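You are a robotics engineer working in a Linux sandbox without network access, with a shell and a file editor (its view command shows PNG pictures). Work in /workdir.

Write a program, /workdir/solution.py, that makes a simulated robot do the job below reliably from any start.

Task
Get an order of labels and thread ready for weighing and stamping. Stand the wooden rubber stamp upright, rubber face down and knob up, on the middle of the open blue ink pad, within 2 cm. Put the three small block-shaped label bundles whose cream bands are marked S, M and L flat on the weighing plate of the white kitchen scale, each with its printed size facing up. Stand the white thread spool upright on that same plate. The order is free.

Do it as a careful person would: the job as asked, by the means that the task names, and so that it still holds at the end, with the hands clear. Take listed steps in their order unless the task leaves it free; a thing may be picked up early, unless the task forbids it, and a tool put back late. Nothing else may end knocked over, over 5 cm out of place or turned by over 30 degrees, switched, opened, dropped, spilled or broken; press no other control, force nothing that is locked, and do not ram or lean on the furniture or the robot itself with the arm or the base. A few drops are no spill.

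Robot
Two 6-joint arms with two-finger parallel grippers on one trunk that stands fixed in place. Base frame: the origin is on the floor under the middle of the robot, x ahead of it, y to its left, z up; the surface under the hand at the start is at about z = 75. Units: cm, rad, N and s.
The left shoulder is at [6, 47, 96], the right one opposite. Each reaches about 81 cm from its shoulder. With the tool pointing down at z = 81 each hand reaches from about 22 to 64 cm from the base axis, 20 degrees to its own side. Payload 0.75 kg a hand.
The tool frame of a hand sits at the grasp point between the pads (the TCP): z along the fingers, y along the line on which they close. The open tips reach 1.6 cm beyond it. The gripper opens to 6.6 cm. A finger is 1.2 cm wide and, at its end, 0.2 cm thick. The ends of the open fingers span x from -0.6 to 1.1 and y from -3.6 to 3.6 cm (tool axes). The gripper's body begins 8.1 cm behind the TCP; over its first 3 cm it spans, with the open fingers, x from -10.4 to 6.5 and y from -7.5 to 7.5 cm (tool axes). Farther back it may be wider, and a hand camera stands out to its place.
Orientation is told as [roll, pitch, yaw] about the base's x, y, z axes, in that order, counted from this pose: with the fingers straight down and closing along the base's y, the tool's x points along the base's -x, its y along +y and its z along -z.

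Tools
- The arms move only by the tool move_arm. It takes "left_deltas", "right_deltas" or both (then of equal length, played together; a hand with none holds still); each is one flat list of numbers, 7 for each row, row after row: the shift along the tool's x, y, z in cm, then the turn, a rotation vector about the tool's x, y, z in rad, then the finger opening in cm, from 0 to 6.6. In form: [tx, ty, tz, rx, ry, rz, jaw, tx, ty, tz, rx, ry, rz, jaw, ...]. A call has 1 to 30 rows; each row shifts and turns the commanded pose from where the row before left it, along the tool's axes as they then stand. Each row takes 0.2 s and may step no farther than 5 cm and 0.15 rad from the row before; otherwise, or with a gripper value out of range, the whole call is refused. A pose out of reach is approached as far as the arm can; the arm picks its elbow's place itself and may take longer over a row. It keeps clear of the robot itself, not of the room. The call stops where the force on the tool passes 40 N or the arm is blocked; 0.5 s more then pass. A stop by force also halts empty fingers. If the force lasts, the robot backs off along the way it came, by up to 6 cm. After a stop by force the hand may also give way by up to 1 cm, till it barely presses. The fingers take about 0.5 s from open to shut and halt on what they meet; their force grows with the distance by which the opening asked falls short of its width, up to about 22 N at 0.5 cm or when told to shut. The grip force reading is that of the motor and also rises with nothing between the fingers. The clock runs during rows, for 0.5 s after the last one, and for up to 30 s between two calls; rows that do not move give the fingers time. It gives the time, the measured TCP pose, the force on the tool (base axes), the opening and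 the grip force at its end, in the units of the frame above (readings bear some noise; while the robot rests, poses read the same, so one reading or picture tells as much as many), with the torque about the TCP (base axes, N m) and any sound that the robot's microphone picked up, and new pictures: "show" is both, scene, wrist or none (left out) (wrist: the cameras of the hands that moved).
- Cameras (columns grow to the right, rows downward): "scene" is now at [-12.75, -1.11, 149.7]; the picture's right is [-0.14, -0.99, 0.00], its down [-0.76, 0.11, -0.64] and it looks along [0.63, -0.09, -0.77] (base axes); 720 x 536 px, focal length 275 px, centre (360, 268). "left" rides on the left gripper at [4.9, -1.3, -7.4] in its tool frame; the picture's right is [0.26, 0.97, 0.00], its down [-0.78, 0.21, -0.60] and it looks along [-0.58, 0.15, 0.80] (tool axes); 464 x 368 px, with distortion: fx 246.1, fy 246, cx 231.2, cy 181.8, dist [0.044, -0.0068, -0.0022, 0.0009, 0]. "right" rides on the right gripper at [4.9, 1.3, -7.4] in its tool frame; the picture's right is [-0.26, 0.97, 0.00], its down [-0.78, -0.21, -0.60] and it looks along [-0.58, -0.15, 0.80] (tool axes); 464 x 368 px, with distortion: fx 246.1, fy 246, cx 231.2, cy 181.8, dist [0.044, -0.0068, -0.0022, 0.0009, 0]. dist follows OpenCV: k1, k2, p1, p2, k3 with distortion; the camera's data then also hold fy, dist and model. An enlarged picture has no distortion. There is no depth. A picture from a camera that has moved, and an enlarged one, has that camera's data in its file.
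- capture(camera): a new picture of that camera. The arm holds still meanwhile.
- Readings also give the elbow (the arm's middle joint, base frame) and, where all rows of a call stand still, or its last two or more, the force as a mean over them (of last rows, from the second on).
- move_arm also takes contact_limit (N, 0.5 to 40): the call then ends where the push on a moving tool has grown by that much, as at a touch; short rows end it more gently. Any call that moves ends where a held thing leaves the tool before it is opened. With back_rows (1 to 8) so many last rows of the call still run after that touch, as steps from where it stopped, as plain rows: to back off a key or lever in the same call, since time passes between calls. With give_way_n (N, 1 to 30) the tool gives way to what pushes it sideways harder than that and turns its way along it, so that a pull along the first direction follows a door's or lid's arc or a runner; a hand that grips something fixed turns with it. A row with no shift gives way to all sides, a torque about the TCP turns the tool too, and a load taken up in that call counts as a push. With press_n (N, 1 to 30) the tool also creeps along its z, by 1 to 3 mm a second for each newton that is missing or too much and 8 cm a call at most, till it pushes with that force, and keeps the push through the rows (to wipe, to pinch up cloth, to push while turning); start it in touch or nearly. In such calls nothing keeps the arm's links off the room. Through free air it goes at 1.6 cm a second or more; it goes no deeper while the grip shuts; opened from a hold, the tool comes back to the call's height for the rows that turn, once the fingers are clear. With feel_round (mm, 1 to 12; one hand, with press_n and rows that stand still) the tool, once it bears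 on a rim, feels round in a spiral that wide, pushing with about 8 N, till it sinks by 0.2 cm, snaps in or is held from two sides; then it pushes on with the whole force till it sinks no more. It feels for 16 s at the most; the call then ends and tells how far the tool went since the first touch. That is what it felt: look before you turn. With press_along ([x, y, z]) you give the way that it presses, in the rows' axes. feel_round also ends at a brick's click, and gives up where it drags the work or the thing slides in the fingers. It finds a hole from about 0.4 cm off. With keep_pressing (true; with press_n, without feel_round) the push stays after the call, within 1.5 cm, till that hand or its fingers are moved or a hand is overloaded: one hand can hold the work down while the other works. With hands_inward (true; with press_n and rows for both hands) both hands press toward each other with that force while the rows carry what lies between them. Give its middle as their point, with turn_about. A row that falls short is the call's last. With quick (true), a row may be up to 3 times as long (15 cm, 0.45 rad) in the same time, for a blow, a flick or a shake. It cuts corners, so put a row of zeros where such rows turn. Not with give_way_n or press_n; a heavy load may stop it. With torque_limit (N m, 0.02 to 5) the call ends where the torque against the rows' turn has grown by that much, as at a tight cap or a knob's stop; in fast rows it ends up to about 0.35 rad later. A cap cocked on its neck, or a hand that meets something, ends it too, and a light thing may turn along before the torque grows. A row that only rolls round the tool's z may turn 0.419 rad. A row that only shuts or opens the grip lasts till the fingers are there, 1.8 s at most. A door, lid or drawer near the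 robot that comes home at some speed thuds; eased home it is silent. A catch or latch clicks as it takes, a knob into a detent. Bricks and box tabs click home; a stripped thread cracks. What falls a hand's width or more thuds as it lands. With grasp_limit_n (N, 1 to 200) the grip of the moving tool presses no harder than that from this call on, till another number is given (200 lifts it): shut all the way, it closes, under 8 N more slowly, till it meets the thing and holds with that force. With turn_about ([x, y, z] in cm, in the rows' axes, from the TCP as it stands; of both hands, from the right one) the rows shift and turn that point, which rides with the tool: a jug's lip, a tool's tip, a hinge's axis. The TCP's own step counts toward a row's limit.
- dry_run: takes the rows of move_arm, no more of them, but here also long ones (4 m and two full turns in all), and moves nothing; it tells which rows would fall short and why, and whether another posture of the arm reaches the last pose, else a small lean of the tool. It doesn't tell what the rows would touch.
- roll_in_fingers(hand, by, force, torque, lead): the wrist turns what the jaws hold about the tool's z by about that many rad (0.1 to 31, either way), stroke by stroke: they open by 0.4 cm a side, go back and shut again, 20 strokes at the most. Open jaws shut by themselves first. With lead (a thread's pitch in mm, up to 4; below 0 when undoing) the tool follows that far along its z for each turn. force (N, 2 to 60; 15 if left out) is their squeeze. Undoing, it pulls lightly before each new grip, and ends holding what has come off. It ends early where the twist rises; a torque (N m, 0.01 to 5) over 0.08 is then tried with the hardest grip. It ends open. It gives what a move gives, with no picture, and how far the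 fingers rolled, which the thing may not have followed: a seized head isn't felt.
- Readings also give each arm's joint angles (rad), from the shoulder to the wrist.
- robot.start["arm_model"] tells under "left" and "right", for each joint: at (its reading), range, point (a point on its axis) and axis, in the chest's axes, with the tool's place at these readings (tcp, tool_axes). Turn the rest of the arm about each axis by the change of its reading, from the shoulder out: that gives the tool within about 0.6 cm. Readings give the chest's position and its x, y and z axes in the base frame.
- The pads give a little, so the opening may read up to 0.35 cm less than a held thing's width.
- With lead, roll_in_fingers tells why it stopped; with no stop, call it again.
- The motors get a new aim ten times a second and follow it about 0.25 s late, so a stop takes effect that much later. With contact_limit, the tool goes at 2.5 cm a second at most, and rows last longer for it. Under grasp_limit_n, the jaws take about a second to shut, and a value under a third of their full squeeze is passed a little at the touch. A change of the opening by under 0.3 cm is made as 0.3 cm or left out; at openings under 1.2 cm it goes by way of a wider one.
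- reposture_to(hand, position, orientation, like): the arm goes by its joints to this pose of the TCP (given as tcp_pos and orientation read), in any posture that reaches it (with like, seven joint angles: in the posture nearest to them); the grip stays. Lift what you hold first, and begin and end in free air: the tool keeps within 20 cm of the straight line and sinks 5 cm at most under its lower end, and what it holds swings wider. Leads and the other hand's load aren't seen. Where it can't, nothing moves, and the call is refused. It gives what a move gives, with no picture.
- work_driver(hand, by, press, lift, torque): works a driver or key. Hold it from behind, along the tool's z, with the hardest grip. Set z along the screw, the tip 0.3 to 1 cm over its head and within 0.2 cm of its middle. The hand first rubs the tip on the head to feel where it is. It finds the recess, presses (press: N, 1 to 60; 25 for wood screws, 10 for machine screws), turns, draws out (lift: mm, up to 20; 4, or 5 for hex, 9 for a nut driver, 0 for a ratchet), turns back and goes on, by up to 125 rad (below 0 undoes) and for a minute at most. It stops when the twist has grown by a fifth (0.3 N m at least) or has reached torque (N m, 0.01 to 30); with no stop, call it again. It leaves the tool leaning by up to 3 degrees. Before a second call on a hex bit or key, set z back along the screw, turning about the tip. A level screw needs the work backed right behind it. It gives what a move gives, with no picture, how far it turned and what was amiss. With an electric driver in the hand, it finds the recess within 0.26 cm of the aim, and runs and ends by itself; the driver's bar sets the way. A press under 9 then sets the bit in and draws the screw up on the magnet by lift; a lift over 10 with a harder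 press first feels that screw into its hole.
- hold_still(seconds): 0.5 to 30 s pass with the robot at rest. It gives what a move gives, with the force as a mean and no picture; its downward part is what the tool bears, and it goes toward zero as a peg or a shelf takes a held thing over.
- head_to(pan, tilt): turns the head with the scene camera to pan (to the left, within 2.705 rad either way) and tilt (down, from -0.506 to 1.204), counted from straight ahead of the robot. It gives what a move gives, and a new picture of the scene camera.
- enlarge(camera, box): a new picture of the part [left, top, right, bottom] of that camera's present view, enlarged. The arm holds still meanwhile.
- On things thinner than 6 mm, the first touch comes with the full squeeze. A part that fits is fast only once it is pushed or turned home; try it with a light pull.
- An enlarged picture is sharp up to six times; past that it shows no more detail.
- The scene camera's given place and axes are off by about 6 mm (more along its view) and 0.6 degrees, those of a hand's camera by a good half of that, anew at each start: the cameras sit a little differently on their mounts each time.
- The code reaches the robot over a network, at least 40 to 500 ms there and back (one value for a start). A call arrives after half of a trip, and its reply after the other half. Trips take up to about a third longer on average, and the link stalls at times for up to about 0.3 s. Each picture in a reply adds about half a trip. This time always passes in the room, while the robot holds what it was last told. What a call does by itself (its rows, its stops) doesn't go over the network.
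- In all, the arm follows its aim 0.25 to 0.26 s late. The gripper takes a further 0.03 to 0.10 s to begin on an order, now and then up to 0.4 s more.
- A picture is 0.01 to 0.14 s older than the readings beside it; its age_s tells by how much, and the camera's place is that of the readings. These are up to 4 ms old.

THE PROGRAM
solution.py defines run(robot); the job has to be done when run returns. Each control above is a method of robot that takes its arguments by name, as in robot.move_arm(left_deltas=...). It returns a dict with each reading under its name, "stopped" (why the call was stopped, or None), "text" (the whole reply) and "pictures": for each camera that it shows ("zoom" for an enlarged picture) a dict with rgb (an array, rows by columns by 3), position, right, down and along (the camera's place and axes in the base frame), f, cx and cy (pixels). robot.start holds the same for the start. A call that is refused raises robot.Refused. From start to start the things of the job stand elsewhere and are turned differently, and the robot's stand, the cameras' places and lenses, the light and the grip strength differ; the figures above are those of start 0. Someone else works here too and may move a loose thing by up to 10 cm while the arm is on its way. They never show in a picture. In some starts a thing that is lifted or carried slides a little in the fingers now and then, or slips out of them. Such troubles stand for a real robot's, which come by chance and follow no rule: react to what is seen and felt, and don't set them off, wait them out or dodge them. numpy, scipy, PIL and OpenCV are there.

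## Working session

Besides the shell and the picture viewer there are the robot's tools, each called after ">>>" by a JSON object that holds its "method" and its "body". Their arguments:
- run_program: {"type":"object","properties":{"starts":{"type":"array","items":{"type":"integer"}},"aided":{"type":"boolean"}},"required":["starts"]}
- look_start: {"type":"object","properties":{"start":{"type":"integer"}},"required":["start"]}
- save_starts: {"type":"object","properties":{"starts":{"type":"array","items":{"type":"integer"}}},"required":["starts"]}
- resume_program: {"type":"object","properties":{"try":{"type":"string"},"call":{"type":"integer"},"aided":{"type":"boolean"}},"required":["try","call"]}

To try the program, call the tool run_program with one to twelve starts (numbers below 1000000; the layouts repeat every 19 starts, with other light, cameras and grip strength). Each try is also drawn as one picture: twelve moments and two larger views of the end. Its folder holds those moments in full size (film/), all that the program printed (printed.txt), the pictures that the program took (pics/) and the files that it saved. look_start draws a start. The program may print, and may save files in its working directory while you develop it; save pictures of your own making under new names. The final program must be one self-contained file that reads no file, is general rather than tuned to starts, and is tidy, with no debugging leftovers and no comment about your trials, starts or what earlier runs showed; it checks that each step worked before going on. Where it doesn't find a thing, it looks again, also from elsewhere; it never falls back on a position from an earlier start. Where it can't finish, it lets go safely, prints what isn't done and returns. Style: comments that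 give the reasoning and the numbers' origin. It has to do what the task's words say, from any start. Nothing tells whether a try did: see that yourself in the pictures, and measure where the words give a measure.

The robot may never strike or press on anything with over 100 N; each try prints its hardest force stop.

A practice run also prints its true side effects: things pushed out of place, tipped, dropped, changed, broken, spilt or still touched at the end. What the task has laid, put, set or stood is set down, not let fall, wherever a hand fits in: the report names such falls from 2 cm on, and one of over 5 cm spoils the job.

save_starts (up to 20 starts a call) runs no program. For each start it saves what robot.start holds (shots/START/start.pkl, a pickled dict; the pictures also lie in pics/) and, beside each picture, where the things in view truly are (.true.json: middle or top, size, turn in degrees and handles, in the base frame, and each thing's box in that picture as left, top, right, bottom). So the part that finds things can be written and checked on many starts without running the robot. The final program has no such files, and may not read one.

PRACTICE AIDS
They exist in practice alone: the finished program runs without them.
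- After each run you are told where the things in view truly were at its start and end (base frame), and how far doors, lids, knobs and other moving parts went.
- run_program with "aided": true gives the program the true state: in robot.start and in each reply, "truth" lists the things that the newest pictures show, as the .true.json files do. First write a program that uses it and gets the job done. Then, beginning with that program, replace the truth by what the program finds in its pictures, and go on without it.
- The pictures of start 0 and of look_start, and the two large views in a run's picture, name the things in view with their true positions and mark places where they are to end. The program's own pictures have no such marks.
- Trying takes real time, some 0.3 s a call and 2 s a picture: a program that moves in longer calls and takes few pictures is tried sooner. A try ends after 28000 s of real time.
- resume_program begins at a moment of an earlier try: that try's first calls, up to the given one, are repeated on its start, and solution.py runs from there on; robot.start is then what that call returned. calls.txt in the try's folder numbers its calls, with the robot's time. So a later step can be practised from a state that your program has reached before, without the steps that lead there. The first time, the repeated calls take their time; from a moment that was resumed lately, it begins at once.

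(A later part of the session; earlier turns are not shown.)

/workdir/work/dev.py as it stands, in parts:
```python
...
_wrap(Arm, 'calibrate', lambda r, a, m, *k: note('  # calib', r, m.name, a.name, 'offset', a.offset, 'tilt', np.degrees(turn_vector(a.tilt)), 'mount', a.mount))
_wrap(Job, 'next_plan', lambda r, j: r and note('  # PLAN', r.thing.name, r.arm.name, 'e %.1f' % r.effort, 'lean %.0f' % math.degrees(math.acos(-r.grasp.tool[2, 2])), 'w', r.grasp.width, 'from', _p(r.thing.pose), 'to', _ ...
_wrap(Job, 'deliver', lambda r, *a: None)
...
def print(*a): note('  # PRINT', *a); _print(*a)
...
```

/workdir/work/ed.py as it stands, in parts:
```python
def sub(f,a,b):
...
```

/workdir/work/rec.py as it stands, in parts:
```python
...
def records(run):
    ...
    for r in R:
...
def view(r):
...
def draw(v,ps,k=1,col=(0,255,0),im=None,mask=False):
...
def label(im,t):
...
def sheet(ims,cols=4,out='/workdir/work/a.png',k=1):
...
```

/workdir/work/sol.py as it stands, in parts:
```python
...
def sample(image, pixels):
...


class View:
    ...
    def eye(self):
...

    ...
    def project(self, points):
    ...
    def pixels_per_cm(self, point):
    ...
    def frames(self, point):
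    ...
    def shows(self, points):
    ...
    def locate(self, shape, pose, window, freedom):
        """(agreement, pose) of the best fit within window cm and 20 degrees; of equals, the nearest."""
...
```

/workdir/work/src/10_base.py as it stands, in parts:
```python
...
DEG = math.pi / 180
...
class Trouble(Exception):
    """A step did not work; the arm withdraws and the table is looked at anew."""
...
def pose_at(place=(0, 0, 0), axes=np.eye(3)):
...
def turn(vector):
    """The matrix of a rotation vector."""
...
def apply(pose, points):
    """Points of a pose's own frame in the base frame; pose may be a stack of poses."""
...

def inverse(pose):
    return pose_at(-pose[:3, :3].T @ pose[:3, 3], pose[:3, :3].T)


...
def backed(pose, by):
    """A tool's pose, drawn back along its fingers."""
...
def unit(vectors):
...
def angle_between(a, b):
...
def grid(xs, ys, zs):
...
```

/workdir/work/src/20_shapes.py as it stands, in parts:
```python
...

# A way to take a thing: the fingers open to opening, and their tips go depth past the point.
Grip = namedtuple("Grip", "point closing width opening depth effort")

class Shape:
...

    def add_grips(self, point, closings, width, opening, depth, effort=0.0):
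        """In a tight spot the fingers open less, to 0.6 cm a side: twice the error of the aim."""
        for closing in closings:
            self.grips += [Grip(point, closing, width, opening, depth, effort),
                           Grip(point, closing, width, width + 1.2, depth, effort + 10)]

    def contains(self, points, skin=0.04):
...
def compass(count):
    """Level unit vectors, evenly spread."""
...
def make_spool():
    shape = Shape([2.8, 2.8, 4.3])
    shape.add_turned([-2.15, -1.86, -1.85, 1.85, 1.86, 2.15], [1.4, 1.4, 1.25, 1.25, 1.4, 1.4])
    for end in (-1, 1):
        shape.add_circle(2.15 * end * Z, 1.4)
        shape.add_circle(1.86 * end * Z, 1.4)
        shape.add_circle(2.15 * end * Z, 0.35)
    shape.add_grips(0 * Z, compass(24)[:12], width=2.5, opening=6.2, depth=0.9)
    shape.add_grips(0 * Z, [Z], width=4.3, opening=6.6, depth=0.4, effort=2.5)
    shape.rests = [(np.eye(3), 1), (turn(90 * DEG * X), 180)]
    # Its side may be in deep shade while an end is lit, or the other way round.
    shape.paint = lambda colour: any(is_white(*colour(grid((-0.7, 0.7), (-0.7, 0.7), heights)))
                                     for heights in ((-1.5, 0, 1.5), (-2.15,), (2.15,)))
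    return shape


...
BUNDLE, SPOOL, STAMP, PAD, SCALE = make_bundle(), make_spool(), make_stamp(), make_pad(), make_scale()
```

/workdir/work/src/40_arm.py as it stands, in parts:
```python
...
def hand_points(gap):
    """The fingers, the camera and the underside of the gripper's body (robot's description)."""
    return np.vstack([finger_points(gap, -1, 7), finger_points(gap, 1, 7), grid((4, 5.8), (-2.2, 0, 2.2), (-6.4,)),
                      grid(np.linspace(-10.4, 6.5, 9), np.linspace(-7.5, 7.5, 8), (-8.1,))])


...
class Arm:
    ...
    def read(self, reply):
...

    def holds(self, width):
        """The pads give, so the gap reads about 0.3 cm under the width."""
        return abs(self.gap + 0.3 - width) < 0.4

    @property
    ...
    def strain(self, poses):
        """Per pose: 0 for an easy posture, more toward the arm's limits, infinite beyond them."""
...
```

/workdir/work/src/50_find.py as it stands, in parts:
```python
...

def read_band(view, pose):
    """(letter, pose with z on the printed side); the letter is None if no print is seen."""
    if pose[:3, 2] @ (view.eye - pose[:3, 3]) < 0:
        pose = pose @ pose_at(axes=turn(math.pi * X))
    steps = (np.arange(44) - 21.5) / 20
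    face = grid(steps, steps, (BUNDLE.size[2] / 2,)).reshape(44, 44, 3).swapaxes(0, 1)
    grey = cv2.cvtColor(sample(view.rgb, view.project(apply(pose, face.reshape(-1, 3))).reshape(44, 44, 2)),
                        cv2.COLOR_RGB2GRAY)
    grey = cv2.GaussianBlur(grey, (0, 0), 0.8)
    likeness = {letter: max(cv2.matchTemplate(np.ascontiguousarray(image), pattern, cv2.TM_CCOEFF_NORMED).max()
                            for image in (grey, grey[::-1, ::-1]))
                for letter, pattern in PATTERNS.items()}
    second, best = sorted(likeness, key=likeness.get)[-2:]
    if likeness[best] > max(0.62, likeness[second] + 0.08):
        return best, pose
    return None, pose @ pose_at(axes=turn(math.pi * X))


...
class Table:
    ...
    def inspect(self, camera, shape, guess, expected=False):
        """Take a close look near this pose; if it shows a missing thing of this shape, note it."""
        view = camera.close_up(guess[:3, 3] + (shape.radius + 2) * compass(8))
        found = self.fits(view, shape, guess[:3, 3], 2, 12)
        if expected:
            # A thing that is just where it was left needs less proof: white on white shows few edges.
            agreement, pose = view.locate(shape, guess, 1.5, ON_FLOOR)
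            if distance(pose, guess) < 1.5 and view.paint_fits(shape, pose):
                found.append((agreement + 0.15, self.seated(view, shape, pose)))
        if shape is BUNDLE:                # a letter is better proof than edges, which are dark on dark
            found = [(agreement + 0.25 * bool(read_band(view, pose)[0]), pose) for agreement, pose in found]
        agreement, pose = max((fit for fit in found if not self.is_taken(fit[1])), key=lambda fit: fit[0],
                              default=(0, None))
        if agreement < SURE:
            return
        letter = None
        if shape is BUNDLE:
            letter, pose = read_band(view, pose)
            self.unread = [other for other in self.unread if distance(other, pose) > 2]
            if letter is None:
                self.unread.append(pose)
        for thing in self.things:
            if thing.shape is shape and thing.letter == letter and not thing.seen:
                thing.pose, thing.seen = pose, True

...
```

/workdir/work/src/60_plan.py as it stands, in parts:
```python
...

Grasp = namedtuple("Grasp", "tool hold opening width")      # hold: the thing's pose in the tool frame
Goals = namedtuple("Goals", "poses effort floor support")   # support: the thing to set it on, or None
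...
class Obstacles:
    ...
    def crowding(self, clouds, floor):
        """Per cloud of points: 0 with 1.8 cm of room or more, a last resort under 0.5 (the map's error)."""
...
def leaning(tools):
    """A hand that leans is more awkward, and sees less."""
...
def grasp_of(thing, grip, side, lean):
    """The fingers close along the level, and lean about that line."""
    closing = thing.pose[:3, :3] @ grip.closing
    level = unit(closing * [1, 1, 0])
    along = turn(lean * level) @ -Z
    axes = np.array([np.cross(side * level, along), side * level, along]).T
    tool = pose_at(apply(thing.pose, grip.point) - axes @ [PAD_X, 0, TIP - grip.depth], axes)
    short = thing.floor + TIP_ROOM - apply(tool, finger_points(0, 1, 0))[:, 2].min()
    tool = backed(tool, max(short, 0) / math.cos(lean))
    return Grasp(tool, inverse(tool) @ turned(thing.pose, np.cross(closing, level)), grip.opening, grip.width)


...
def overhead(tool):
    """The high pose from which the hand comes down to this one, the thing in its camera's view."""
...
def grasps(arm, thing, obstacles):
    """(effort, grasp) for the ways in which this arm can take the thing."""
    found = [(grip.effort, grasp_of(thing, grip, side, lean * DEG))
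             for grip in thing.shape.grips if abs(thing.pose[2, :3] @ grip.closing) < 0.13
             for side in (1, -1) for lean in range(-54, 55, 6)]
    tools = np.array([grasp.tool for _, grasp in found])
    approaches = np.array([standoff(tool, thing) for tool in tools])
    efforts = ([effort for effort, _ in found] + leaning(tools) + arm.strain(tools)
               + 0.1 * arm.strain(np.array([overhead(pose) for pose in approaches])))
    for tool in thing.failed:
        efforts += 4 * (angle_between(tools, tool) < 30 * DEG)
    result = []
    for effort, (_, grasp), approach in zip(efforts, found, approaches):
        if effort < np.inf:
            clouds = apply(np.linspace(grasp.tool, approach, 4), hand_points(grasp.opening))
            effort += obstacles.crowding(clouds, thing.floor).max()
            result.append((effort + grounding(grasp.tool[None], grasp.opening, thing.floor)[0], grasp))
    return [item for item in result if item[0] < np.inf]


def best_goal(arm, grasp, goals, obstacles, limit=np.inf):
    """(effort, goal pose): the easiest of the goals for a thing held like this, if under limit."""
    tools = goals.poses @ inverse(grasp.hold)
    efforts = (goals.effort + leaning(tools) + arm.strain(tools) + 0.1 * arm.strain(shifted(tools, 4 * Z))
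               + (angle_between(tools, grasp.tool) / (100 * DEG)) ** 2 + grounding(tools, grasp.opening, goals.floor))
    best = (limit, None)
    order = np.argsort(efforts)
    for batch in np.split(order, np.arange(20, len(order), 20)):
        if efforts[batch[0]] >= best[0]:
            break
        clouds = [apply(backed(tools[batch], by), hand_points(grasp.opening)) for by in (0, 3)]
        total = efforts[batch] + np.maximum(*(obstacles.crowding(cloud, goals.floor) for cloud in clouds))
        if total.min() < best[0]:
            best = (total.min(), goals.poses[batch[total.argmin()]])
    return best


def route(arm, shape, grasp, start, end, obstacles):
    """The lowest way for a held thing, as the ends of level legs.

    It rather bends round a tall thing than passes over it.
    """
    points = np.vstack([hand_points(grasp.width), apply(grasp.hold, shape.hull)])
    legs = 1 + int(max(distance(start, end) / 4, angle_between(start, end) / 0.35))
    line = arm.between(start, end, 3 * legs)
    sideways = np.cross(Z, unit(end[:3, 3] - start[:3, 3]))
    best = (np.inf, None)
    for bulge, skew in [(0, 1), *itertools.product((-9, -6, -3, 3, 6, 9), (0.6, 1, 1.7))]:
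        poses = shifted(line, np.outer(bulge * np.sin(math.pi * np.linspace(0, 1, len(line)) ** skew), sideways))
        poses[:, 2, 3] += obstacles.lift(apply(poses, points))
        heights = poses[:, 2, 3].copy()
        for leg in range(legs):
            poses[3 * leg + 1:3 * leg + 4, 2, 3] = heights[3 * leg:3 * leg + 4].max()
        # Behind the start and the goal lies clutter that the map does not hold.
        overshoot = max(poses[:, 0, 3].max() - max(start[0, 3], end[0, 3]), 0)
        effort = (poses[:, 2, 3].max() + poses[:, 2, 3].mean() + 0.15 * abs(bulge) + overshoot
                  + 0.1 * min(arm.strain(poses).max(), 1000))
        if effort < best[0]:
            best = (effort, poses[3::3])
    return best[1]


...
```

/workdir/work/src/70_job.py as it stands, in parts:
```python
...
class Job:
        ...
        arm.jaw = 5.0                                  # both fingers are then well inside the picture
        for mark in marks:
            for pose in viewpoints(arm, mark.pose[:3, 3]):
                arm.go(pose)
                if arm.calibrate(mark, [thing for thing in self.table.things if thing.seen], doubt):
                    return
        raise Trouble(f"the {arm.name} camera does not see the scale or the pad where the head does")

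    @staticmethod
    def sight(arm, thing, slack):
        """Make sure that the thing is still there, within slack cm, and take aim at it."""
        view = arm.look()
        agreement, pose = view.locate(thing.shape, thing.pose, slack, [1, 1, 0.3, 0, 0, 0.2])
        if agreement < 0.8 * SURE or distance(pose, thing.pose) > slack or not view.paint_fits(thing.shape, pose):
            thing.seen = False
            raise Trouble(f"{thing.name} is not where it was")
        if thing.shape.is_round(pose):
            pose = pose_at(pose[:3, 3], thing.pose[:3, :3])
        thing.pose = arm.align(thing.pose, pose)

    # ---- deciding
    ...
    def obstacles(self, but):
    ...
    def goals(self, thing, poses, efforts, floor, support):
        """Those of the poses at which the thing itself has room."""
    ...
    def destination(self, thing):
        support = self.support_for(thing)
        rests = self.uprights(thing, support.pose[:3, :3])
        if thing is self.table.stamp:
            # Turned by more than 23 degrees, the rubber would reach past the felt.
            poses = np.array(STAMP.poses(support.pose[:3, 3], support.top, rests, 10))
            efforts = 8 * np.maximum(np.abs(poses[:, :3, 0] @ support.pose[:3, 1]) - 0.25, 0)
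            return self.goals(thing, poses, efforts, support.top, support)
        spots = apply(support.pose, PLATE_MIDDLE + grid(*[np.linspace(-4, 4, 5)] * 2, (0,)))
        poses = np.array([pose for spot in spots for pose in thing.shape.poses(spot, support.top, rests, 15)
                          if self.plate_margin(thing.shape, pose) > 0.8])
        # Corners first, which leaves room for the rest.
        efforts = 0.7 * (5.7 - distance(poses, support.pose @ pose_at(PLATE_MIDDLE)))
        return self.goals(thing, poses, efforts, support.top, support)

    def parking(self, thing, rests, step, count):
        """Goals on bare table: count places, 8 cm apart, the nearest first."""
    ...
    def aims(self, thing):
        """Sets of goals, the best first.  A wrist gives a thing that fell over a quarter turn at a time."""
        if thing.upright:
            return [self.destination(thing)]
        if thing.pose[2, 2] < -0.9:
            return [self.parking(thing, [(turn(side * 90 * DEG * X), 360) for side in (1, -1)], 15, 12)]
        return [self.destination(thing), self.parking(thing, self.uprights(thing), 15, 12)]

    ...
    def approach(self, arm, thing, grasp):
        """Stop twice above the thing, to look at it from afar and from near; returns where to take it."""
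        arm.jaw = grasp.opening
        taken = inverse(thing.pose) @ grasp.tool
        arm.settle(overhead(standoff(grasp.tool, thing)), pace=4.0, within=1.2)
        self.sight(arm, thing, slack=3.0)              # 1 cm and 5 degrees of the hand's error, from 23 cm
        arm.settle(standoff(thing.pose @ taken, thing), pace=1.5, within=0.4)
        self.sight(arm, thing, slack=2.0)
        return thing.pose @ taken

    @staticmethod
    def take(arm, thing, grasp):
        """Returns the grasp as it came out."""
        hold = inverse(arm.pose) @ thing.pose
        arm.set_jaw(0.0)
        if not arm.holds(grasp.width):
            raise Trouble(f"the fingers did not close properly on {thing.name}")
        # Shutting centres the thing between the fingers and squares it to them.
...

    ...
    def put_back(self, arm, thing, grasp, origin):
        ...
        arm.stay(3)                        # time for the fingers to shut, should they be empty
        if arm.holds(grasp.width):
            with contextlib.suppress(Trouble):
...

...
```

View /workdir/work/a.png

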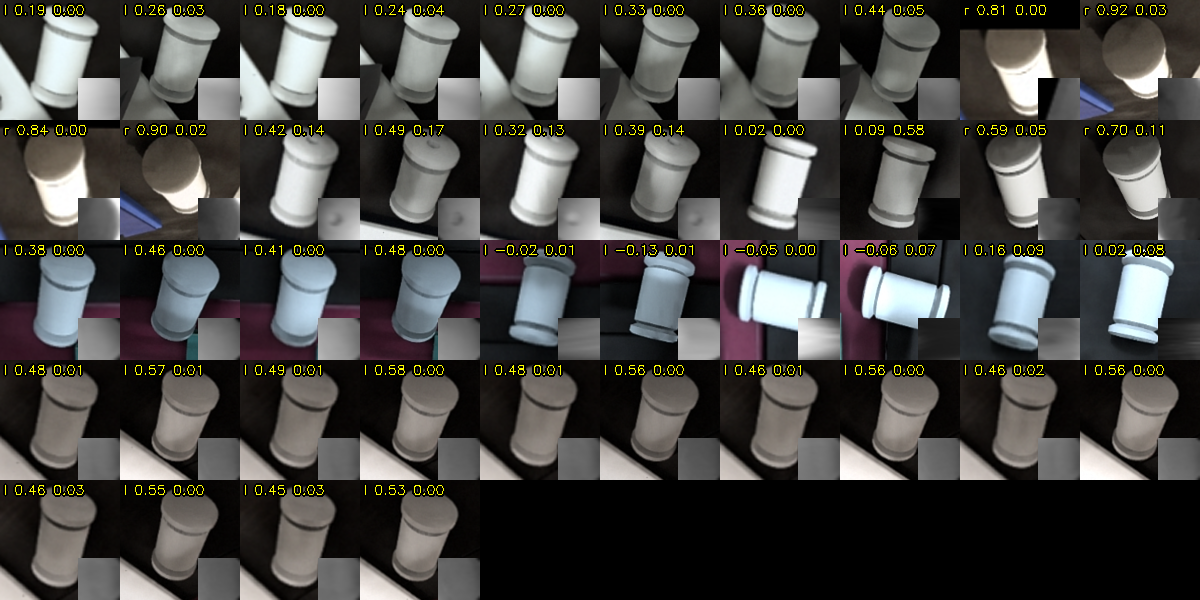

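```bash
cd /workdir; cp -r work/src work/src_v17; cat > work/e1.py <<'E'
import sys;sys.path.insert(0,'/workdir/work')
from ed import *
# --- gap range
sub('10_base.py','''# A way to take a thing: the fingers open to opening, and their tips go depth past the point.
Grip = namedtuple("Grip", "point closing width opening depth effort")''','''# A way to take a thing: the fingers open to opening, their tips go depth past the point,
# and they shut on something between the two widths.
Grip = namedtuple("Grip", "point closing widths opening depth effort")''') if 'A way to take' in open('/workdir/work/src/10_base.py').read() else sub('20_shapes.py','''# A way to take a thing: the fingers open to opening, and their tips go depth past the point.
Grip = namedtuple("Grip", "point closing width opening depth effort")''','''# A way to take a thing: the fingers open to opening, their tips go depth past the point,
# and they shut on something between the two widths.
Grip = namedtuple("Grip", "point closing widths opening depth effort")''')
sub('20_shapes.py','''    def add_grips(self, point, closings, width, opening, depth, effort=0.0):
        """In a tight spot the fingers open less, to 0.6 cm a side: twice the error of the aim."""
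        for closing in closings:
            self.grips += [Grip(point, closing, width, opening, depth, effort),
                           Grip(point, closing, width, width + 1.2, depth, effort + 10)]
''','''    def add_grips(self, point, closings, width, opening, depth, waist=None, effort=0.0):
        """In a tight spot the fingers open less, to 0.6 cm a side: twice the error of the aim."""
        widths = (waist or width, width)
        for closing in closings:
            self.grips += [Grip(point, closing, widths, opening, depth, effort),
                           Grip(point, closing, widths, width + 1.2, depth, effort + 10)]
''')
sub('20_shapes.py','''    shape.add_grips(0 * Z, compass(24)[:12], width=2.5, opening=6.2, depth=0.9)
''','''    shape.add_grips(0 * Z, compass(24)[:12], width=2.8, opening=6.2, depth=0.9, waist=1.9)      # the thread gives
''')
sub('40_arm.py','''    def holds(self, width):
        """The pads give, so the gap reads about 0.3 cm under the width."""
        return abs(self.gap + 0.3 - width) < 0.4
''','''    def holds(self, widths):
        """The pads give, so the gap reads about 0.3 cm under the width."""
        return widths[0] - 0.4 < self.gap + 0.3 < widths[1] + 0.4
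''')
sub('60_plan.py','"tool hold opening width")      #','"tool hold opening widths")     #')
sub('60_plan.py','grip.opening, grip.width)','grip.opening, grip.widths)')
sub('60_plan.py','hand_points(grasp.width)','hand_points(grasp.widths[1])')
sub('70_job.py','if not arm.holds(grasp.width):','if not arm.holds(grasp.widths):')
sub('70_job.py','if arm.holds(grasp.width):','if arm.holds(grasp.widths):')
sub('dev.py',"r.grasp.width,","r.grasp.widths,")
# --- platform
sub('40_arm.py','''                      grid(np.linspace(-10.4, 6.5, 9), np.linspace(-7.5, 7.5, 8), (-8.1,))])''',
'''                      grid(np.linspace(-10.4, 6.5, 9), np.linspace(-7.5, 7.5, 8), (-8.1,)),
                      grid((-10.4, 6.5), (-7.5, 0, 7.5), (-11, -14))])''')
sub('40_arm.py','"""The fingers, the camera and the underside of the gripper\'s body (robot\'s description)."""','"""The fingers, the camera, and the underside and flanks of the gripper\'s body (robot\'s description)."""')
sub('60_plan.py','''    efforts = ([effort for effort, _ in found] + leaning(tools) + arm.strain(tools)
               + 0.1 * arm.strain(np.array([overhead(pose) for pose in approaches])))''','''    starts = np.array([overhead(pose) for pose in approaches])
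    efforts = [effort for effort, _ in found] + leaning(tools) + arm.strain(tools) + 0.1 * arm.strain(starts)''')
sub('60_plan.py','''    for effort, (_, grasp), approach in zip(efforts, found, approaches):
        if effort < np.inf:
            clouds = apply(np.linspace(grasp.tool, approach, 4), hand_points(grasp.opening))
            effort += obstacles.crowding(clouds, thing.floor).max()''','''    for effort, (_, grasp), approach, start in zip(efforts, found, approaches, starts):
        if effort < np.inf:
            way = np.vstack([np.linspace(grasp.tool, approach, 4), np.linspace(approach, start, 4)[1:]])
            effort += obstacles.crowding(apply(way, hand_points(grasp.opening)), thing.floor).max()''')
sub('60_plan.py','''        clouds = [apply(backed(tools[batch], by), hand_points(grasp.opening)) for by in (0, 3)]
        total = efforts[batch] + np.maximum(*(obstacles.crowding(cloud, goals.floor) for cloud in clouds))''',
'''        # The hand needs room there, and as it draws back along its fingers.
        clouds = [apply(backed(tools[batch], by), hand_points(grasp.opening)) for by in (0, 3.5, 7)]
        total = efforts[batch] + np.max([obstacles.crowding(cloud, goals.floor) for cloud in clouds], axis=0)''')
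# --- the spool's ends
sub('10_base.py','''def inverse(pose):''','''def flipped(pose):
    """Turned over about its own x."""
    return pose @ np.diag([1.0, -1, -1, 1])


def inverse(pose):''')
sub('50_find.py','''def read_band(view, pose):
    """(letter, pose with z on the printed side); the letter is None if no print is seen."""
    if pose[:3, 2] @ (view.eye - pose[:3, 3]) < 0:
        pose = pose @ pose_at(axes=turn(math.pi * X))
    steps = (np.arange(44) - 21.5) / 20
    face = grid(steps, steps, (BUNDLE.size[2] / 2,)).reshape(44, 44, 3).swapaxes(0, 1)
    grey = cv2.cvtColor(sample(view.rgb, view.project(apply(pose, face.reshape(-1, 3))).reshape(44, 44, 2)),
                        cv2.COLOR_RGB2GRAY)
    grey = cv2.GaussianBlur(grey, (0, 0), 0.8)
''','''def near_face(view, shape, pose):
    """(pose with z toward the camera, the middle 2.2 x 2.2 cm of that face in grey at 20 pixels a cm)."""
    if pose[:3, 2] @ (view.eye - pose[:3, 3]) < 0:
        pose = flipped(pose)
    steps = (np.arange(44) - 21.5) / 20
    pixels = view.project(apply(pose, grid(steps, steps, (shape.size[2] / 2,)))).reshape(44, 44, 2).swapaxes(0, 1)
    return pose, cv2.GaussianBlur(cv2.cvtColor(sample(view.rgb, pixels), cv2.COLOR_RGB2GRAY), (0, 0), 0.8)


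def read_band(view, pose):
    """(letter, pose with z on the printed side); the letter is None if no print is seen."""
    pose, grey = near_face(view, BUNDLE, pose)
''')
sub('50_find.py','''    return None, pose @ pose_at(axes=turn(math.pi * X))
''','''    return None, flipped(pose)


def read_ends(view, pose):
    """A lying spool's pose with z toward its top, which alone has a hole; unchanged if no end shows."""
    near, grey = near_face(view, SPOOL, pose)
    end = apply(near, SPOOL.size[2] / 2 * Z)
    if abs(pose[2, 2]) > 0.5 or unit(view.eye - end) @ near[:3, 2] < 0.25 or not view.shows(end).all():
        return pose
    grey = cv2.blur(np.float32(grey), (7, 7))
    filled = cv2.morphologyEx(grey, cv2.MORPH_CLOSE, np.ones((17, 17)))
    # The hole is at least 0.11 darker than what is round it; shading makes 0.05 at most.
    return near if ((filled - grey) / (filled + 1))[16:28, 16:28].max() > 0.08 else flipped(near)
''')
sub('50_find.py','''        letter = None
        if shape is BUNDLE:
            letter, pose''','''        letter = None
        if shape is SPOOL:
            pose = read_ends(view, pose)
        if shape is BUNDLE:
            letter, pose''')
sub('70_job.py','''    @staticmethod
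    def uprights(thing, axes=np.eye(3)):
        return [(axes, 360)] + [(axes @ turn(math.pi * X), 360)] * (thing.shape is SPOOL)

''','')
sub('70_job.py','rests = self.uprights(thing, support.pose[:3, :3])','rests = [(support.pose[:3, :3], 360)]')
sub('70_job.py','self.parking(thing, self.uprights(thing), 15, 12)]','self.parking(thing, [(np.eye(3), 360)], 15, 12)]')
sub('70_job.py','''        self.sight(arm, thing, slack=2.0)
''','''        self.sight(arm, thing, slack=2.0)
        if thing.shape is SPOOL and angle_between(read_ends(arm.whole, thing.pose), thing.pose) > 90 * DEG:
            thing.pose = flipped(thing.pose)
            raise Trouble(f"{thing.name} lies the other way round")
''')
E
python3 work/e1.py && work/build.sh && cat > work/x7.py <<'E'
import sys;sys.path.insert(0,'work')
from rec import *
ims=[]
for run in sorted(glob.glob('/workdir/runs/01[67]_*')):
    R=records(run);last=None
    for i,r in enumerate(R):
        if r['arm']:
            p,s=r['things']['the spool']
            if 'sight' not in r['who']:continue
        else:
            if 'inspect' not in r['who']:continue
            nx=[x for x in R[i+1:] if x['things']['the spool'][1]]
            if not nx:continue
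            p,s=nx[0]['things']['the spool']
        if p is None or abs(p[2,2])>.5 or r['hold'] is not None or not s:continue
        v=view(r)
        if not v.frames(p[:3,3]) or v.pixels_per_cm(p[:3,3])<13:continue
        a,q=v.locate(S.SPOOL,p,2.5,[1,1,.3,0,0,.2])
        if a<.4:continue
        near,grey=S.near_face(v,S.SPOOL,q)
        f=S.unit(v.eye-S.apply(near,2.15*S.Z))@near[:3,2]
        g=cv2.blur(np.float32(grey),(7,7));fl=cv2.morphologyEx(g,cv2.MORPH_CLOSE,np.ones((17,17)))
        c=((fl-g)/(fl+1))[16:28,16:28].max()
        cc=v.project(q[:3,3]).astype(int);h=int(3.3*v.pixels_per_cm(q[:3,3]))
        im=cv2.resize(cv2.copyMakeBorder(v.rgb,200,200,200,200,0)[cc[1]+200-h:cc[1]+200+h,cc[0]+200-h:cc[0]+200+h],(130,130),interpolation=cv2.INTER_CUBIC)
        im[-44:,-44:]=grey[...,None]
        ims.append(label(im,'%s %.2f %.2f'%((r['arm'] or 'h')[0],f,c)))
print(len(ims));sheet(ims[:80],9)
E
python3 work/x7.py
```

```text
56
```

View /workdir/work/a.png

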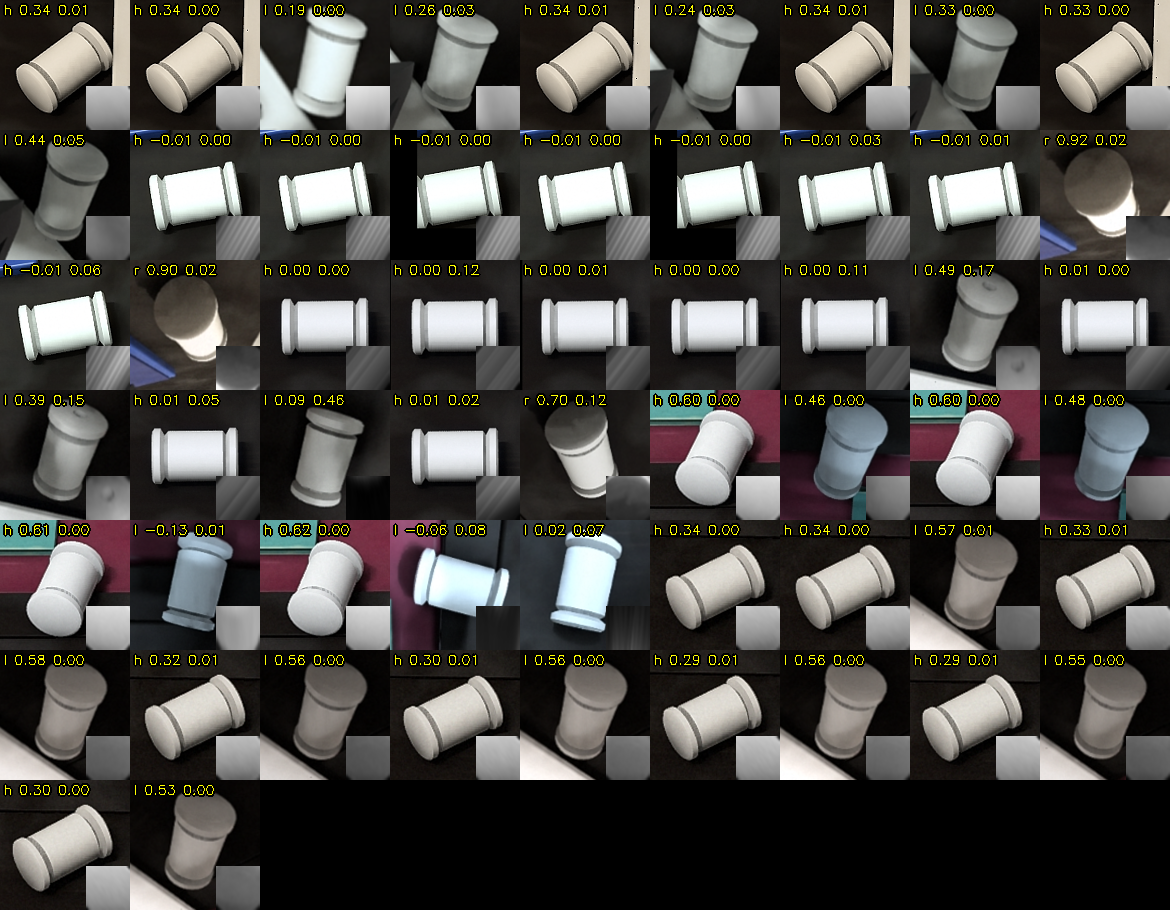

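```bash
cd /workdir; sed -n 330,412p runs/017_start202/log.txt | grep -E "#" | cut -c1-150 | head -40; echo; sed -n 389,550p runs/017_start204/log.txt | grep -E "#" | cut -c1-150 | head -60
```

```text
  # PRINT trouble: forced slip
  # close spool ['0.23 [31.81 10.55 76.4 ] yaw 92 up [ 0.  1. -0.]']
  # locate spool 0.09 d [-0.11  1.62 -0.  ] ang 0.6
  # close spool ['0.49 [29.07 10.36 76.4 ] yaw 12 up [0. 1. 0.]']
  # close spool ['0.39 [ 41.85 -13.4   78.2 ] yaw 165 up [-0.  1. -0.]']
  # close spool ['0.47 [61.3  29.97 76.4 ] yaw 20 up [ 0.  1. -0.]']
  # close spool ['0.47 [61.29 29.97 76.4 ] yaw 20 up [ 0.  1. -0.]']
  # close spool ['0.44 [40.35 -3.82 78.2 ] yaw -0 up [-0.  1.  0.]']
  # close spool ['0.33 [ 64.85 -18.18  76.4 ] yaw 91 up [-0.  1.  0.]']
  # close spool ['0.38 [ 41.85 -13.4   78.2 ] yaw 165 up [0. 1. 0.]']
  # close spool ['0.33 [ 64.86 -18.18  76.4 ] yaw 91 up [-0.  1.  0.]']
  # close spool ['0.40 [ 40.8  -17.27  78.2 ] yaw 165 up [ 0.  1. -0.]']
  # close spool ['0.29 [ 57.99 -18.26  76.4 ] yaw 91 up [-0.  1.  0.]']
  # close spool ['0.50 [29.06 10.35 76.4 ] yaw 11 up [0. 1. 0.]']
  # close spool ['0.45 [62.71 30.45 76.4 ] yaw 19 up [ 0.  1. -0.]']
  # close spool ['0.44 [40.35 -3.82 78.2 ] yaw 0 up [-0.  1.  0.]']
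  # close spool ['0.46 [62.71 30.46 76.4 ] yaw 19 up [ 0.  1. -0.]']
  # close spool ['0.38 [ 41.85 -13.4   78.2 ] yaw 165 up [-0.  1. -0.]']
  # close spool ['0.47 [61.28 29.97 76.4 ] yaw 20 up [ 0.  1. -0.]']
  # close spool ['0.26 [29.98  6.15 76.4 ] yaw 12 up [-0.  1.  0.]']
  # close spool ['0.49 [29.07 10.36 76.4 ] yaw 11 up [0. 1. 0.]']
  # close spool ['0.45 [62.71 30.45 76.4 ] yaw 19 up [ 0.  1. -0.]']
  # close spool ['0.47 [61.28 29.97 76.4 ] yaw 20 up [ 0.  1. -0.]']
  # close spool ['0.26 [60.83 25.56 76.4 ] yaw 18 up [ 0.  1. -0.]']
  # close spool ['0.47 [62.08 30.25 76.4 ] yaw 20 up [ 0.  1. -0.]']
  # close spool ['0.44 [28.57 10.62 76.4 ] yaw 12 up [0. 1. 0.]']
  # close spool ['0.17 [49.17 -2.56 76.4 ] yaw 86 up [ 0.  1. -0.]']
  # close spool ['0.19 [ 47.31 -12.31  78.2 ] yaw 11 up [-0.  1. -0.]']
  # close spool ['0.18 [ 41.16 -12.83  78.2 ] yaw 68 up [-0.  1.  0.]']
  # close spool ['0.17 [ 47.32 -12.1   78.2 ] yaw 11 up [ 0.  1. -0.]']
  # close spool ['0.15 [40.03 -2.11 76.4 ] yaw 28 up [0. 1. 0.]']
  # close spool ['0.51 [28.71 10.43 76.4 ] yaw 12 up [-0.  1. -0.]']
  # SURVEY missing [] cpu 47
  # PLAN the spool right e 19.2 lean 54 w 2.5 from [28.71 10.43 76.4 ] yaw 12 up [-0.  1. -0.] to [48.71 -6.04 78.95] yaw 91 up [-0.  0.  1.] the scal
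  # locate spool 0.67 d [-0.08  2.12 -0.02] ang 0.8
  # align [-0.08  2.12 -0.02] local [-0.47 -1.    0.02]

  # PRINT trouble: forced slip
  # close spool ['0.31 [42.09 -3.89 78.2 ] yaw 0 up [-0.  1.  0.]']
  # locate spool 0.20 d [-1.82  1.32  0.  ] ang 0.9
  # close spool ['0.41 [41.93  2.78 76.4 ] yaw 1 up [0. 1. 0.]']
  # close spool ['0.42 [61.9  29.63 76.4 ] yaw 19 up [ 0.  1. -0.]']
  # close spool ['0.31 [40.8  -8.48 78.2 ] yaw 34 up [ 0.  1. -0.]']
  # close spool ['0.34 [ 42.59 -14.15  78.2 ] yaw 90 up [-0.  1.  0.]']
  # close spool ['0.40 [63.35 30.12 76.4 ] yaw 19 up [ 0.  1. -0.]']
  # close spool ['0.42 [61.9  29.63 76.4 ] yaw 19 up [ 0.  1. -0.]']
  # close spool ['0.29 [40.72 -8.42 78.2 ] yaw 35 up [ 0.  1. -0.]']
  # close spool ['0.34 [ 42.58 -14.15  78.2 ] yaw 90 up [0. 1. 0.]']
  # close spool ['0.26 [ 65.14 -18.55  76.4 ] yaw 90 up [-0.  1. -0.]']
  # close spool ['0.24 [ 58.16 -18.65  76.4 ] yaw 88 up [-0.  1.  0.]']
  # close spool ['0.49 [41.93  2.78 76.4 ] yaw -179 up [-0.  1. -0.]']
  # close spool ['0.40 [61.43 29.47 76.4 ] yaw 19 up [ 0.  1. -0.]']
  # close spool ['0.40 [62.76 29.92 76.4 ] yaw 19 up [ 0.  1. -0.]']
  # close spool ['0.30 [40.7  -8.42 78.2 ] yaw 32 up [0. 1. 0.]']
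  # close spool ['0.31 [60.97 29.4  76.4 ] yaw 23 up [-0.  1. -0.]']
  # close spool ['0.35 [ 42.58 -14.15  78.2 ] yaw 90 up [-0.  1.  0.]']
  # close spool ['0.41 [61.04 29.32 76.4 ] yaw 19 up [ 0.  1. -0.]']
  # close spool ['0.41 [62.77 29.92 76.4 ] yaw 19 up [ 0.  1. -0.]']
  # close spool ['0.42 [61.92 29.63 76.4 ] yaw 19 up [ 0.  1. -0.]']
  # close spool ['0.22 [60.15 20.5  76.4 ] yaw 22 up [ 0.  1. -0.]']
  # close spool ['0.33 [42.6   2.33 76.4 ] yaw 1 up [ 0.  1. -0.]']
  # close spool ['0.19 [41.37 -8.16 78.2 ] yaw 30 up [-0.  1.  0.]']
  # close spool ['0.31 [22.67  0.44 76.4 ] yaw 96 up [-0.  1.  0.]']
  # close spool ['0.32 [22.68  0.47 76.4 ] yaw 95 up [-0.  1.  0.]']
  # close spool ['0.20 [41.22 -7.9  78.2 ] yaw 31 up [-0.  1. -0.]']
  # close spool []
  # close spool ['0.31 [22.68 16.78 76.4 ] yaw 89 up [-0.  1.  0.]']
  # close spool ['0.53 [22.81 36.72 76.4 ] yaw 89 up [-0.  1.  0.]']
  # SURVEY missing [] cpu 127
  # PLAN the spool left e 15.7 lean 36 w 2.5 from [22.81 36.72 76.4 ] yaw 89 up [-0.  1.  0.] to [48.9  -6.28 78.95] yaw 15 up [-0.  0.  1.] the scale
  # locate spool 0.26 d [-1.12 -0.01  0.  ] ang 0.2
  # PRINT trouble: the spool is not where it was
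  # close spool ['0.18 [20.28 35.64 76.4 ] yaw 44 up [-0.  1. -0.]']
  # locate spool 0.11 d [0.73 1.67 0.  ] ang 1.2
  # close spool ['0.41 [41.93  2.78 76.4 ] yaw 1 up [0. 1. 0.]']
  # close spool ['0.41 [61.89 29.62 76.4 ] yaw 19 up [ 0.  1. -0.]']
  # close spool ['0.30 [40.71 -8.45 78.2 ] yaw 32 up [-0.  1. -0.]']
  # close spool ['0.34 [ 42.58 -14.16  78.2 ] yaw 89 up [0. 1. 0.]']
  # close spool ['0.42 [61.92 29.63 76.4 ] yaw 19 up [ 0.  1. -0.]']
  # close spool ['0.42 [62.2  29.73 76.4 ] yaw 19 up [ 0.  1. -0.]']
  # close spool ['0.33 [40.77 -8.45 78.2 ] yaw 34 up [ 0.  1. -0.]']
  # close spool ['0.33 [ 42.58 -14.16  78.2 ] yaw 89 up [ 0.  1. -0.]']
  # close spool ['0.26 [ 65.13 -18.55  76.4 ] yaw 90 up [-0.  1.  0.]']
  # close spool ['0.24 [ 58.16 -18.65  76.4 ] yaw 88 up [-0.  1.  0.]']
  # close spool ['0.49 [41.93  2.78 76.4 ] yaw 1 up [0. 1. 0.]']
  # close spool ['0.41 [62.51 29.84 76.4 ] yaw 19 up [ 0.  1. -0.]']
  # close spool ['0.40 [62.77 29.92 76.4 ] yaw 19 up [ 0.  1. -0.]']
  # close spool ['0.29 [40.7  -8.42 78.2 ] yaw 32 up [0. 1. 0.]']
  # close spool ['0.42 [61.93 29.63 76.4 ] yaw 19 up [ 0.  1. -0.]']
  # close spool ['0.34 [ 42.58 -14.15  78.2 ] yaw 90 up [0. 1. 0.]']
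  # close spool ['0.42 [62.29 29.77 76.4 ] yaw 19 up [ 0.  1. -0.]']
  # close spool ['0.42 [61.93 29.63 76.4 ] yaw 19 up [ 0.  1. -0.]']
  # close spool ['0.42 [61.93 29.63 76.4 ] yaw 19 up [ 0.  1. -0.]']
  # close spool ['0.22 [60.15 20.5  76.4 ] yaw 22 up [ 0.  1. -0.]']
  # close spool ['0.23 [61.39 24.5  76.4 ] yaw 173 up [-0.  1. -0.]']
  # close spool ['0.35 [42.6   2.32 76.4 ] yaw 1 up [-0.  1. -0.]']
  # close spool ['0.18 [41.22 -7.9  78.2 ] yaw 30 up [-0.  1.  0.]']
```

```bash
cd /workdir; export OMP_NUM_THREADS=1; cat work/plan_test.py; sed -i 's/grasp\.width\b/grasp.widths[1]/g' work/plan_test.py; time python3 work/plan_test.py | cut -c1-220
```

```text
import sys,time;sys.path.insert(0,'work')
from data import *
import sol as S
class R: pass
S.Head=lambda r:None
def truth_poses(T):
    o={}
    for t in T:
        sh={'label bundle':S.BUNDLE,'thread spool':S.SPOOL,'rubber stamp':S.STAMP,'ink pad':S.PAD,'kitchen scale':S.SCALE}.get(t['name'])
        if sh and t['centre'][0]<64: o.setdefault(sh,[]).append(S.pose_at([*t['centre'][:2],75+sh.size[2]/2],S.turn(S.Z*(t['yaw']+90*(sh is S.SCALE))*S.DEG)))
    return o
class Plain:
    def __init__(s,job):s.job=job
    def is_plain(s,p,r):
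        return s.job.obstacles(None).gaps(np.array([p]))[0].min()>r and p[0]<s.job.table.scale.pose[0,3]+6
def setup(i):
    r=R();r.start=pickle.load(open(f'shots/{i}/start.pkl','rb'))
    P=truth_poses(json.load(open(sorted(glob.glob(f'shots/{i}/pics/*scene.true.json'))[0]))['things'])
    P.setdefault(S.SCALE,[S.pose_at([44,-10,75.9])])
    job=S.Job(r)
    for t in job.table.things: t.pose=P[t.shape].pop();t.seen=True
    job.overview=Plain(job)
    return job
def simulate(job,tag):
    out=[];t0=time.time()
    for k in range(12):
        p=job.next_plan()
        if p is None:break
        end=p.goal@S.inverse(p.grasp.hold)
        legs=S.route(p.arm,p.thing.shape,p.grasp,p.grasp.tool,end,job.obstacles(p.thing))
        h=max(S.apply(l@p.grasp.hold,p.thing.shape.hull)[:,2].min() for l in legs)-75
        rel=(p.goal[:2,3]-job.table.scale.pose[:2,3]-[1.8,0]) if p.support is job.table.scale else p.goal[:2,3]
        out.append('%s%s%s e%.0f l%d%s h%.0f (%.0f %.0f)'%(p.thing.name[-5:-3] if not p.thing.letter else p.thing.letter,':'+p.arm.name[0],'' if p.support else ' VIA',p.effort,np.degrees(np.arccos(-p.grasp.tool[2,2])),'x' if p.grasp.width>4 else '',h,*rel))
        p.thing.pose=p.goal
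    print(tag,'%.0fs'%(time.time()-t0),'OK' if all(map(job.is_placed,job.loads)) else 'FAIL',' | '.join(out),flush=True)
if __name__=='__main__':
    for i in range(19): simulate(setup(i),i)
0 2s OK S:r e1 l0 h4 (-4 -4) | M:r e2 l5 h4 (2 -4) | L:r e2 l11 h5 (-4 4) | st:l e0 l5 h3 (40 24) | sp:l e6 l17 h4 (2 4)
1 1s OK S:r e1 l5 h4 (-4 -4) | M:r e4 l11 h4 (2 -4) | L:r e5 l11 h4 (-4 4) | st:l e5 l17 h3 (42 21) | sp:l e21 l47 h4 (4 4)
2 2s OK S:r e1 l0 h4 (-4 -4) | M:r e3 l5 h4 (-4 4) | L:r e1 l5 h4 (2 -4) | st:l e2 l11 h3 (47 9) | sp:r e3 l17 h4 (2 4)
3 2s OK S:r e3 l11 h4 (-4 -4) | M:r e5 l11 h4 (2 -4) | L:r e8 l23 h4 (-4 4) | st:l e0 l0 h3 (45 40) | sp:l e5 l17 h4 (2 4)
4 2s OK S:r e7 l23 h4 (-4 -4) | M:r e8 l23 h4 (2 -4) | L:r e10 l29 h5 (-2 4) | st:l e0 l0 h3 (48 38) | sp:l e9 l29 h4 (4 4)
5 2s OK S:r e4 l11 h4 (-2 -4) | M:r e5 l17 h4 (-4 2) | L:r e11 l29x h4 (4 -4) | st:l e0 l0 h3 (48 33) | sp:l e14 l35 h4 (2 4)
6 2s OK S:r e3 l11 h4 (-4 -4) | M:r e7 l17 h4 (2 -4) | L:r e8 l23 h5 (-2 4) | st:l e0 l0 h3 (35 25) | sp:l e5 l17 h4 (4 4)
7 2s OK S:r e1 l0 h4 (-2 -4) | M:r e3 l5 h4 (-4 2) | L:r e6 l0x h4 (4 -4) | st:l e2 l11 h3 (48 30) | sp:r e3 l11 h4 (-0 4)
8 1s OK S:r e1 l5 h4 (-4 -4) | M:r e2 l5 h4 (2 -4) | L:r e2 l5 h5 (-2 4) | st:l e0 l0 h3 (36 29) | sp:l e13 l35 h4 (4 4)
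9 1s OK S:r e2 l11 h4 (-2 -4) | M:r e4 l11 h4 (-4 2) | L:r e6 l11x h4 (4 -4) | st:l e4 l17 h3 (48 20) | sp:r e7 l29 h4 (4 4)
10 2s OK S:r e2 l0 h4 (-4 -4) | M:r e4 l11 h4 (2 -4) | L:r e3 l17 h5 (-4 4) | st:l e0 l5 h3 (33 20) | sp:r e7 l23 h4 (4 2)
11 2s OK S:r e0 l0 h4 (-4 -4) | M:r e2 l5 h4 (4 -4) | L:r e4 l5 h4 (-4 4) | st:l e0 l5 h3 (44 32) | sp:l e8 l23 h4 (4 4)
12 2s OK S:r e4 l0 h4 (-4 -4) | M:r e2 l5 h4 (-4 4) | L:r e2 l5 h4 (2 -4) | st:l e6 l23 h3 (37 18) | sp:r e4 l23 h4 (4 4)
13 2s OK S:r e0 l0 h4 (-4 -4) | M:r e3 l5 h4 (4 -4) | L:r e3 l5 h4 (-4 4) | st:l e1 l0 h3 (44 17) | sp:l e8 l23 h4 (4 4)
14 2s OK S:r e2 l5 h4 (-2 -4) | M:r e2 l5 h4 (-4 4) | L:r e4 l11 h5 (4 -2) | st:l e2 l11 h3 (46 20) | sp:r e4 l17 h4 (4 4)
15 2s OK S:r e1 l0 h4 (-4 -4) | M:r e4 l11 h4 (2 -4) | L:r e6 l11 h4 (-4 4) | st:l e1 l11 h3 (36 24) | sp:l e8 l23 h4 (2 4)
16 2s OK S:r e1 l0 h4 (-4 -4) | M:r e3 l0 h4 (2 -4) | L:r e2 l5 h4 (-4 4) | st:l e2 l17 h3 (48 17) | sp:l e15 l35 h4 (2 4)
17 2s OK S:r e2 l5 h4 (-4 -4) | M:r e5 l5 h4 (2 -4) | L:r e4 l11 h5 (-4 4) | st:l e2 l17 h3 (52 28) | sp:l e22 l41 h4 (-0 4)
18 2s OK S:r e0 l0 h4 (-4 -4) | M:r e3 l5 h4 (2 -4) | L:r e2 l5 h5 (-4 4) | st:l e0 l0 h3 (46 30) | sp:l e13 l35 h4 (2 4)
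real	0m32.043s
user	0m31.742s
sys	0m0.138s
```

```bash
cd /workdir; cat > work/x8.py <<'E'
import sys;sys.path.insert(0,'work')
from rec import *
def cases():
  for run in sorted(glob.glob('/workdir/runs/01[67]_*')):
    R=records(run);last=None
    for i,r in enumerate(R):
        if r['arm']:
            p,s=r['things']['the spool']
            if 'sight' not in r['who']:continue
        else:
            if 'inspect' not in r['who']:continue
            nx=[x for x in R[i+1:] if x['things']['the spool'][1]]
            if not nx:continue
            p,s=nx[0]['things']['the spool']
        if p is None or abs(p[2,2])>.5 or r['hold'] is not None or not s:continue
        v=view(r)
        if not v.frames(p[:3,3]) or v.pixels_per_cm(p[:3,3])<13:continue
        a,q=v.locate(S.SPOOL,p,2.5,[1,1,.3,0,0,.2])
        if a>.35: yield r,v,a,q
if __name__=='__main__':
    C=list(cases());pickle.dump([(r,q) for r,v,a,q in C],open('work/lying.pkl','wb'))
    ims=[]
    for k in (0,10,20,21,32,25):
        r,v,a,q=C[k];cc=v.project(q[:3,3]).astype(int);h=int(3.0*v.pixels_per_cm(q[:3,3]));K=400/(2*h)
        im=draw(v,[(S.SPOOL,q)],K);c=(cc*K).astype(int)
        ims.append(label(cv2.copyMakeBorder(im,300,300,300,300,0)[c[1]+100:c[1]+500,c[0]+100:c[0]+500].copy(),'%d %.2f'%(k,a)))
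    sheet(ims,3)
E
python3 work/x8.py
```

```text
(no output)
```

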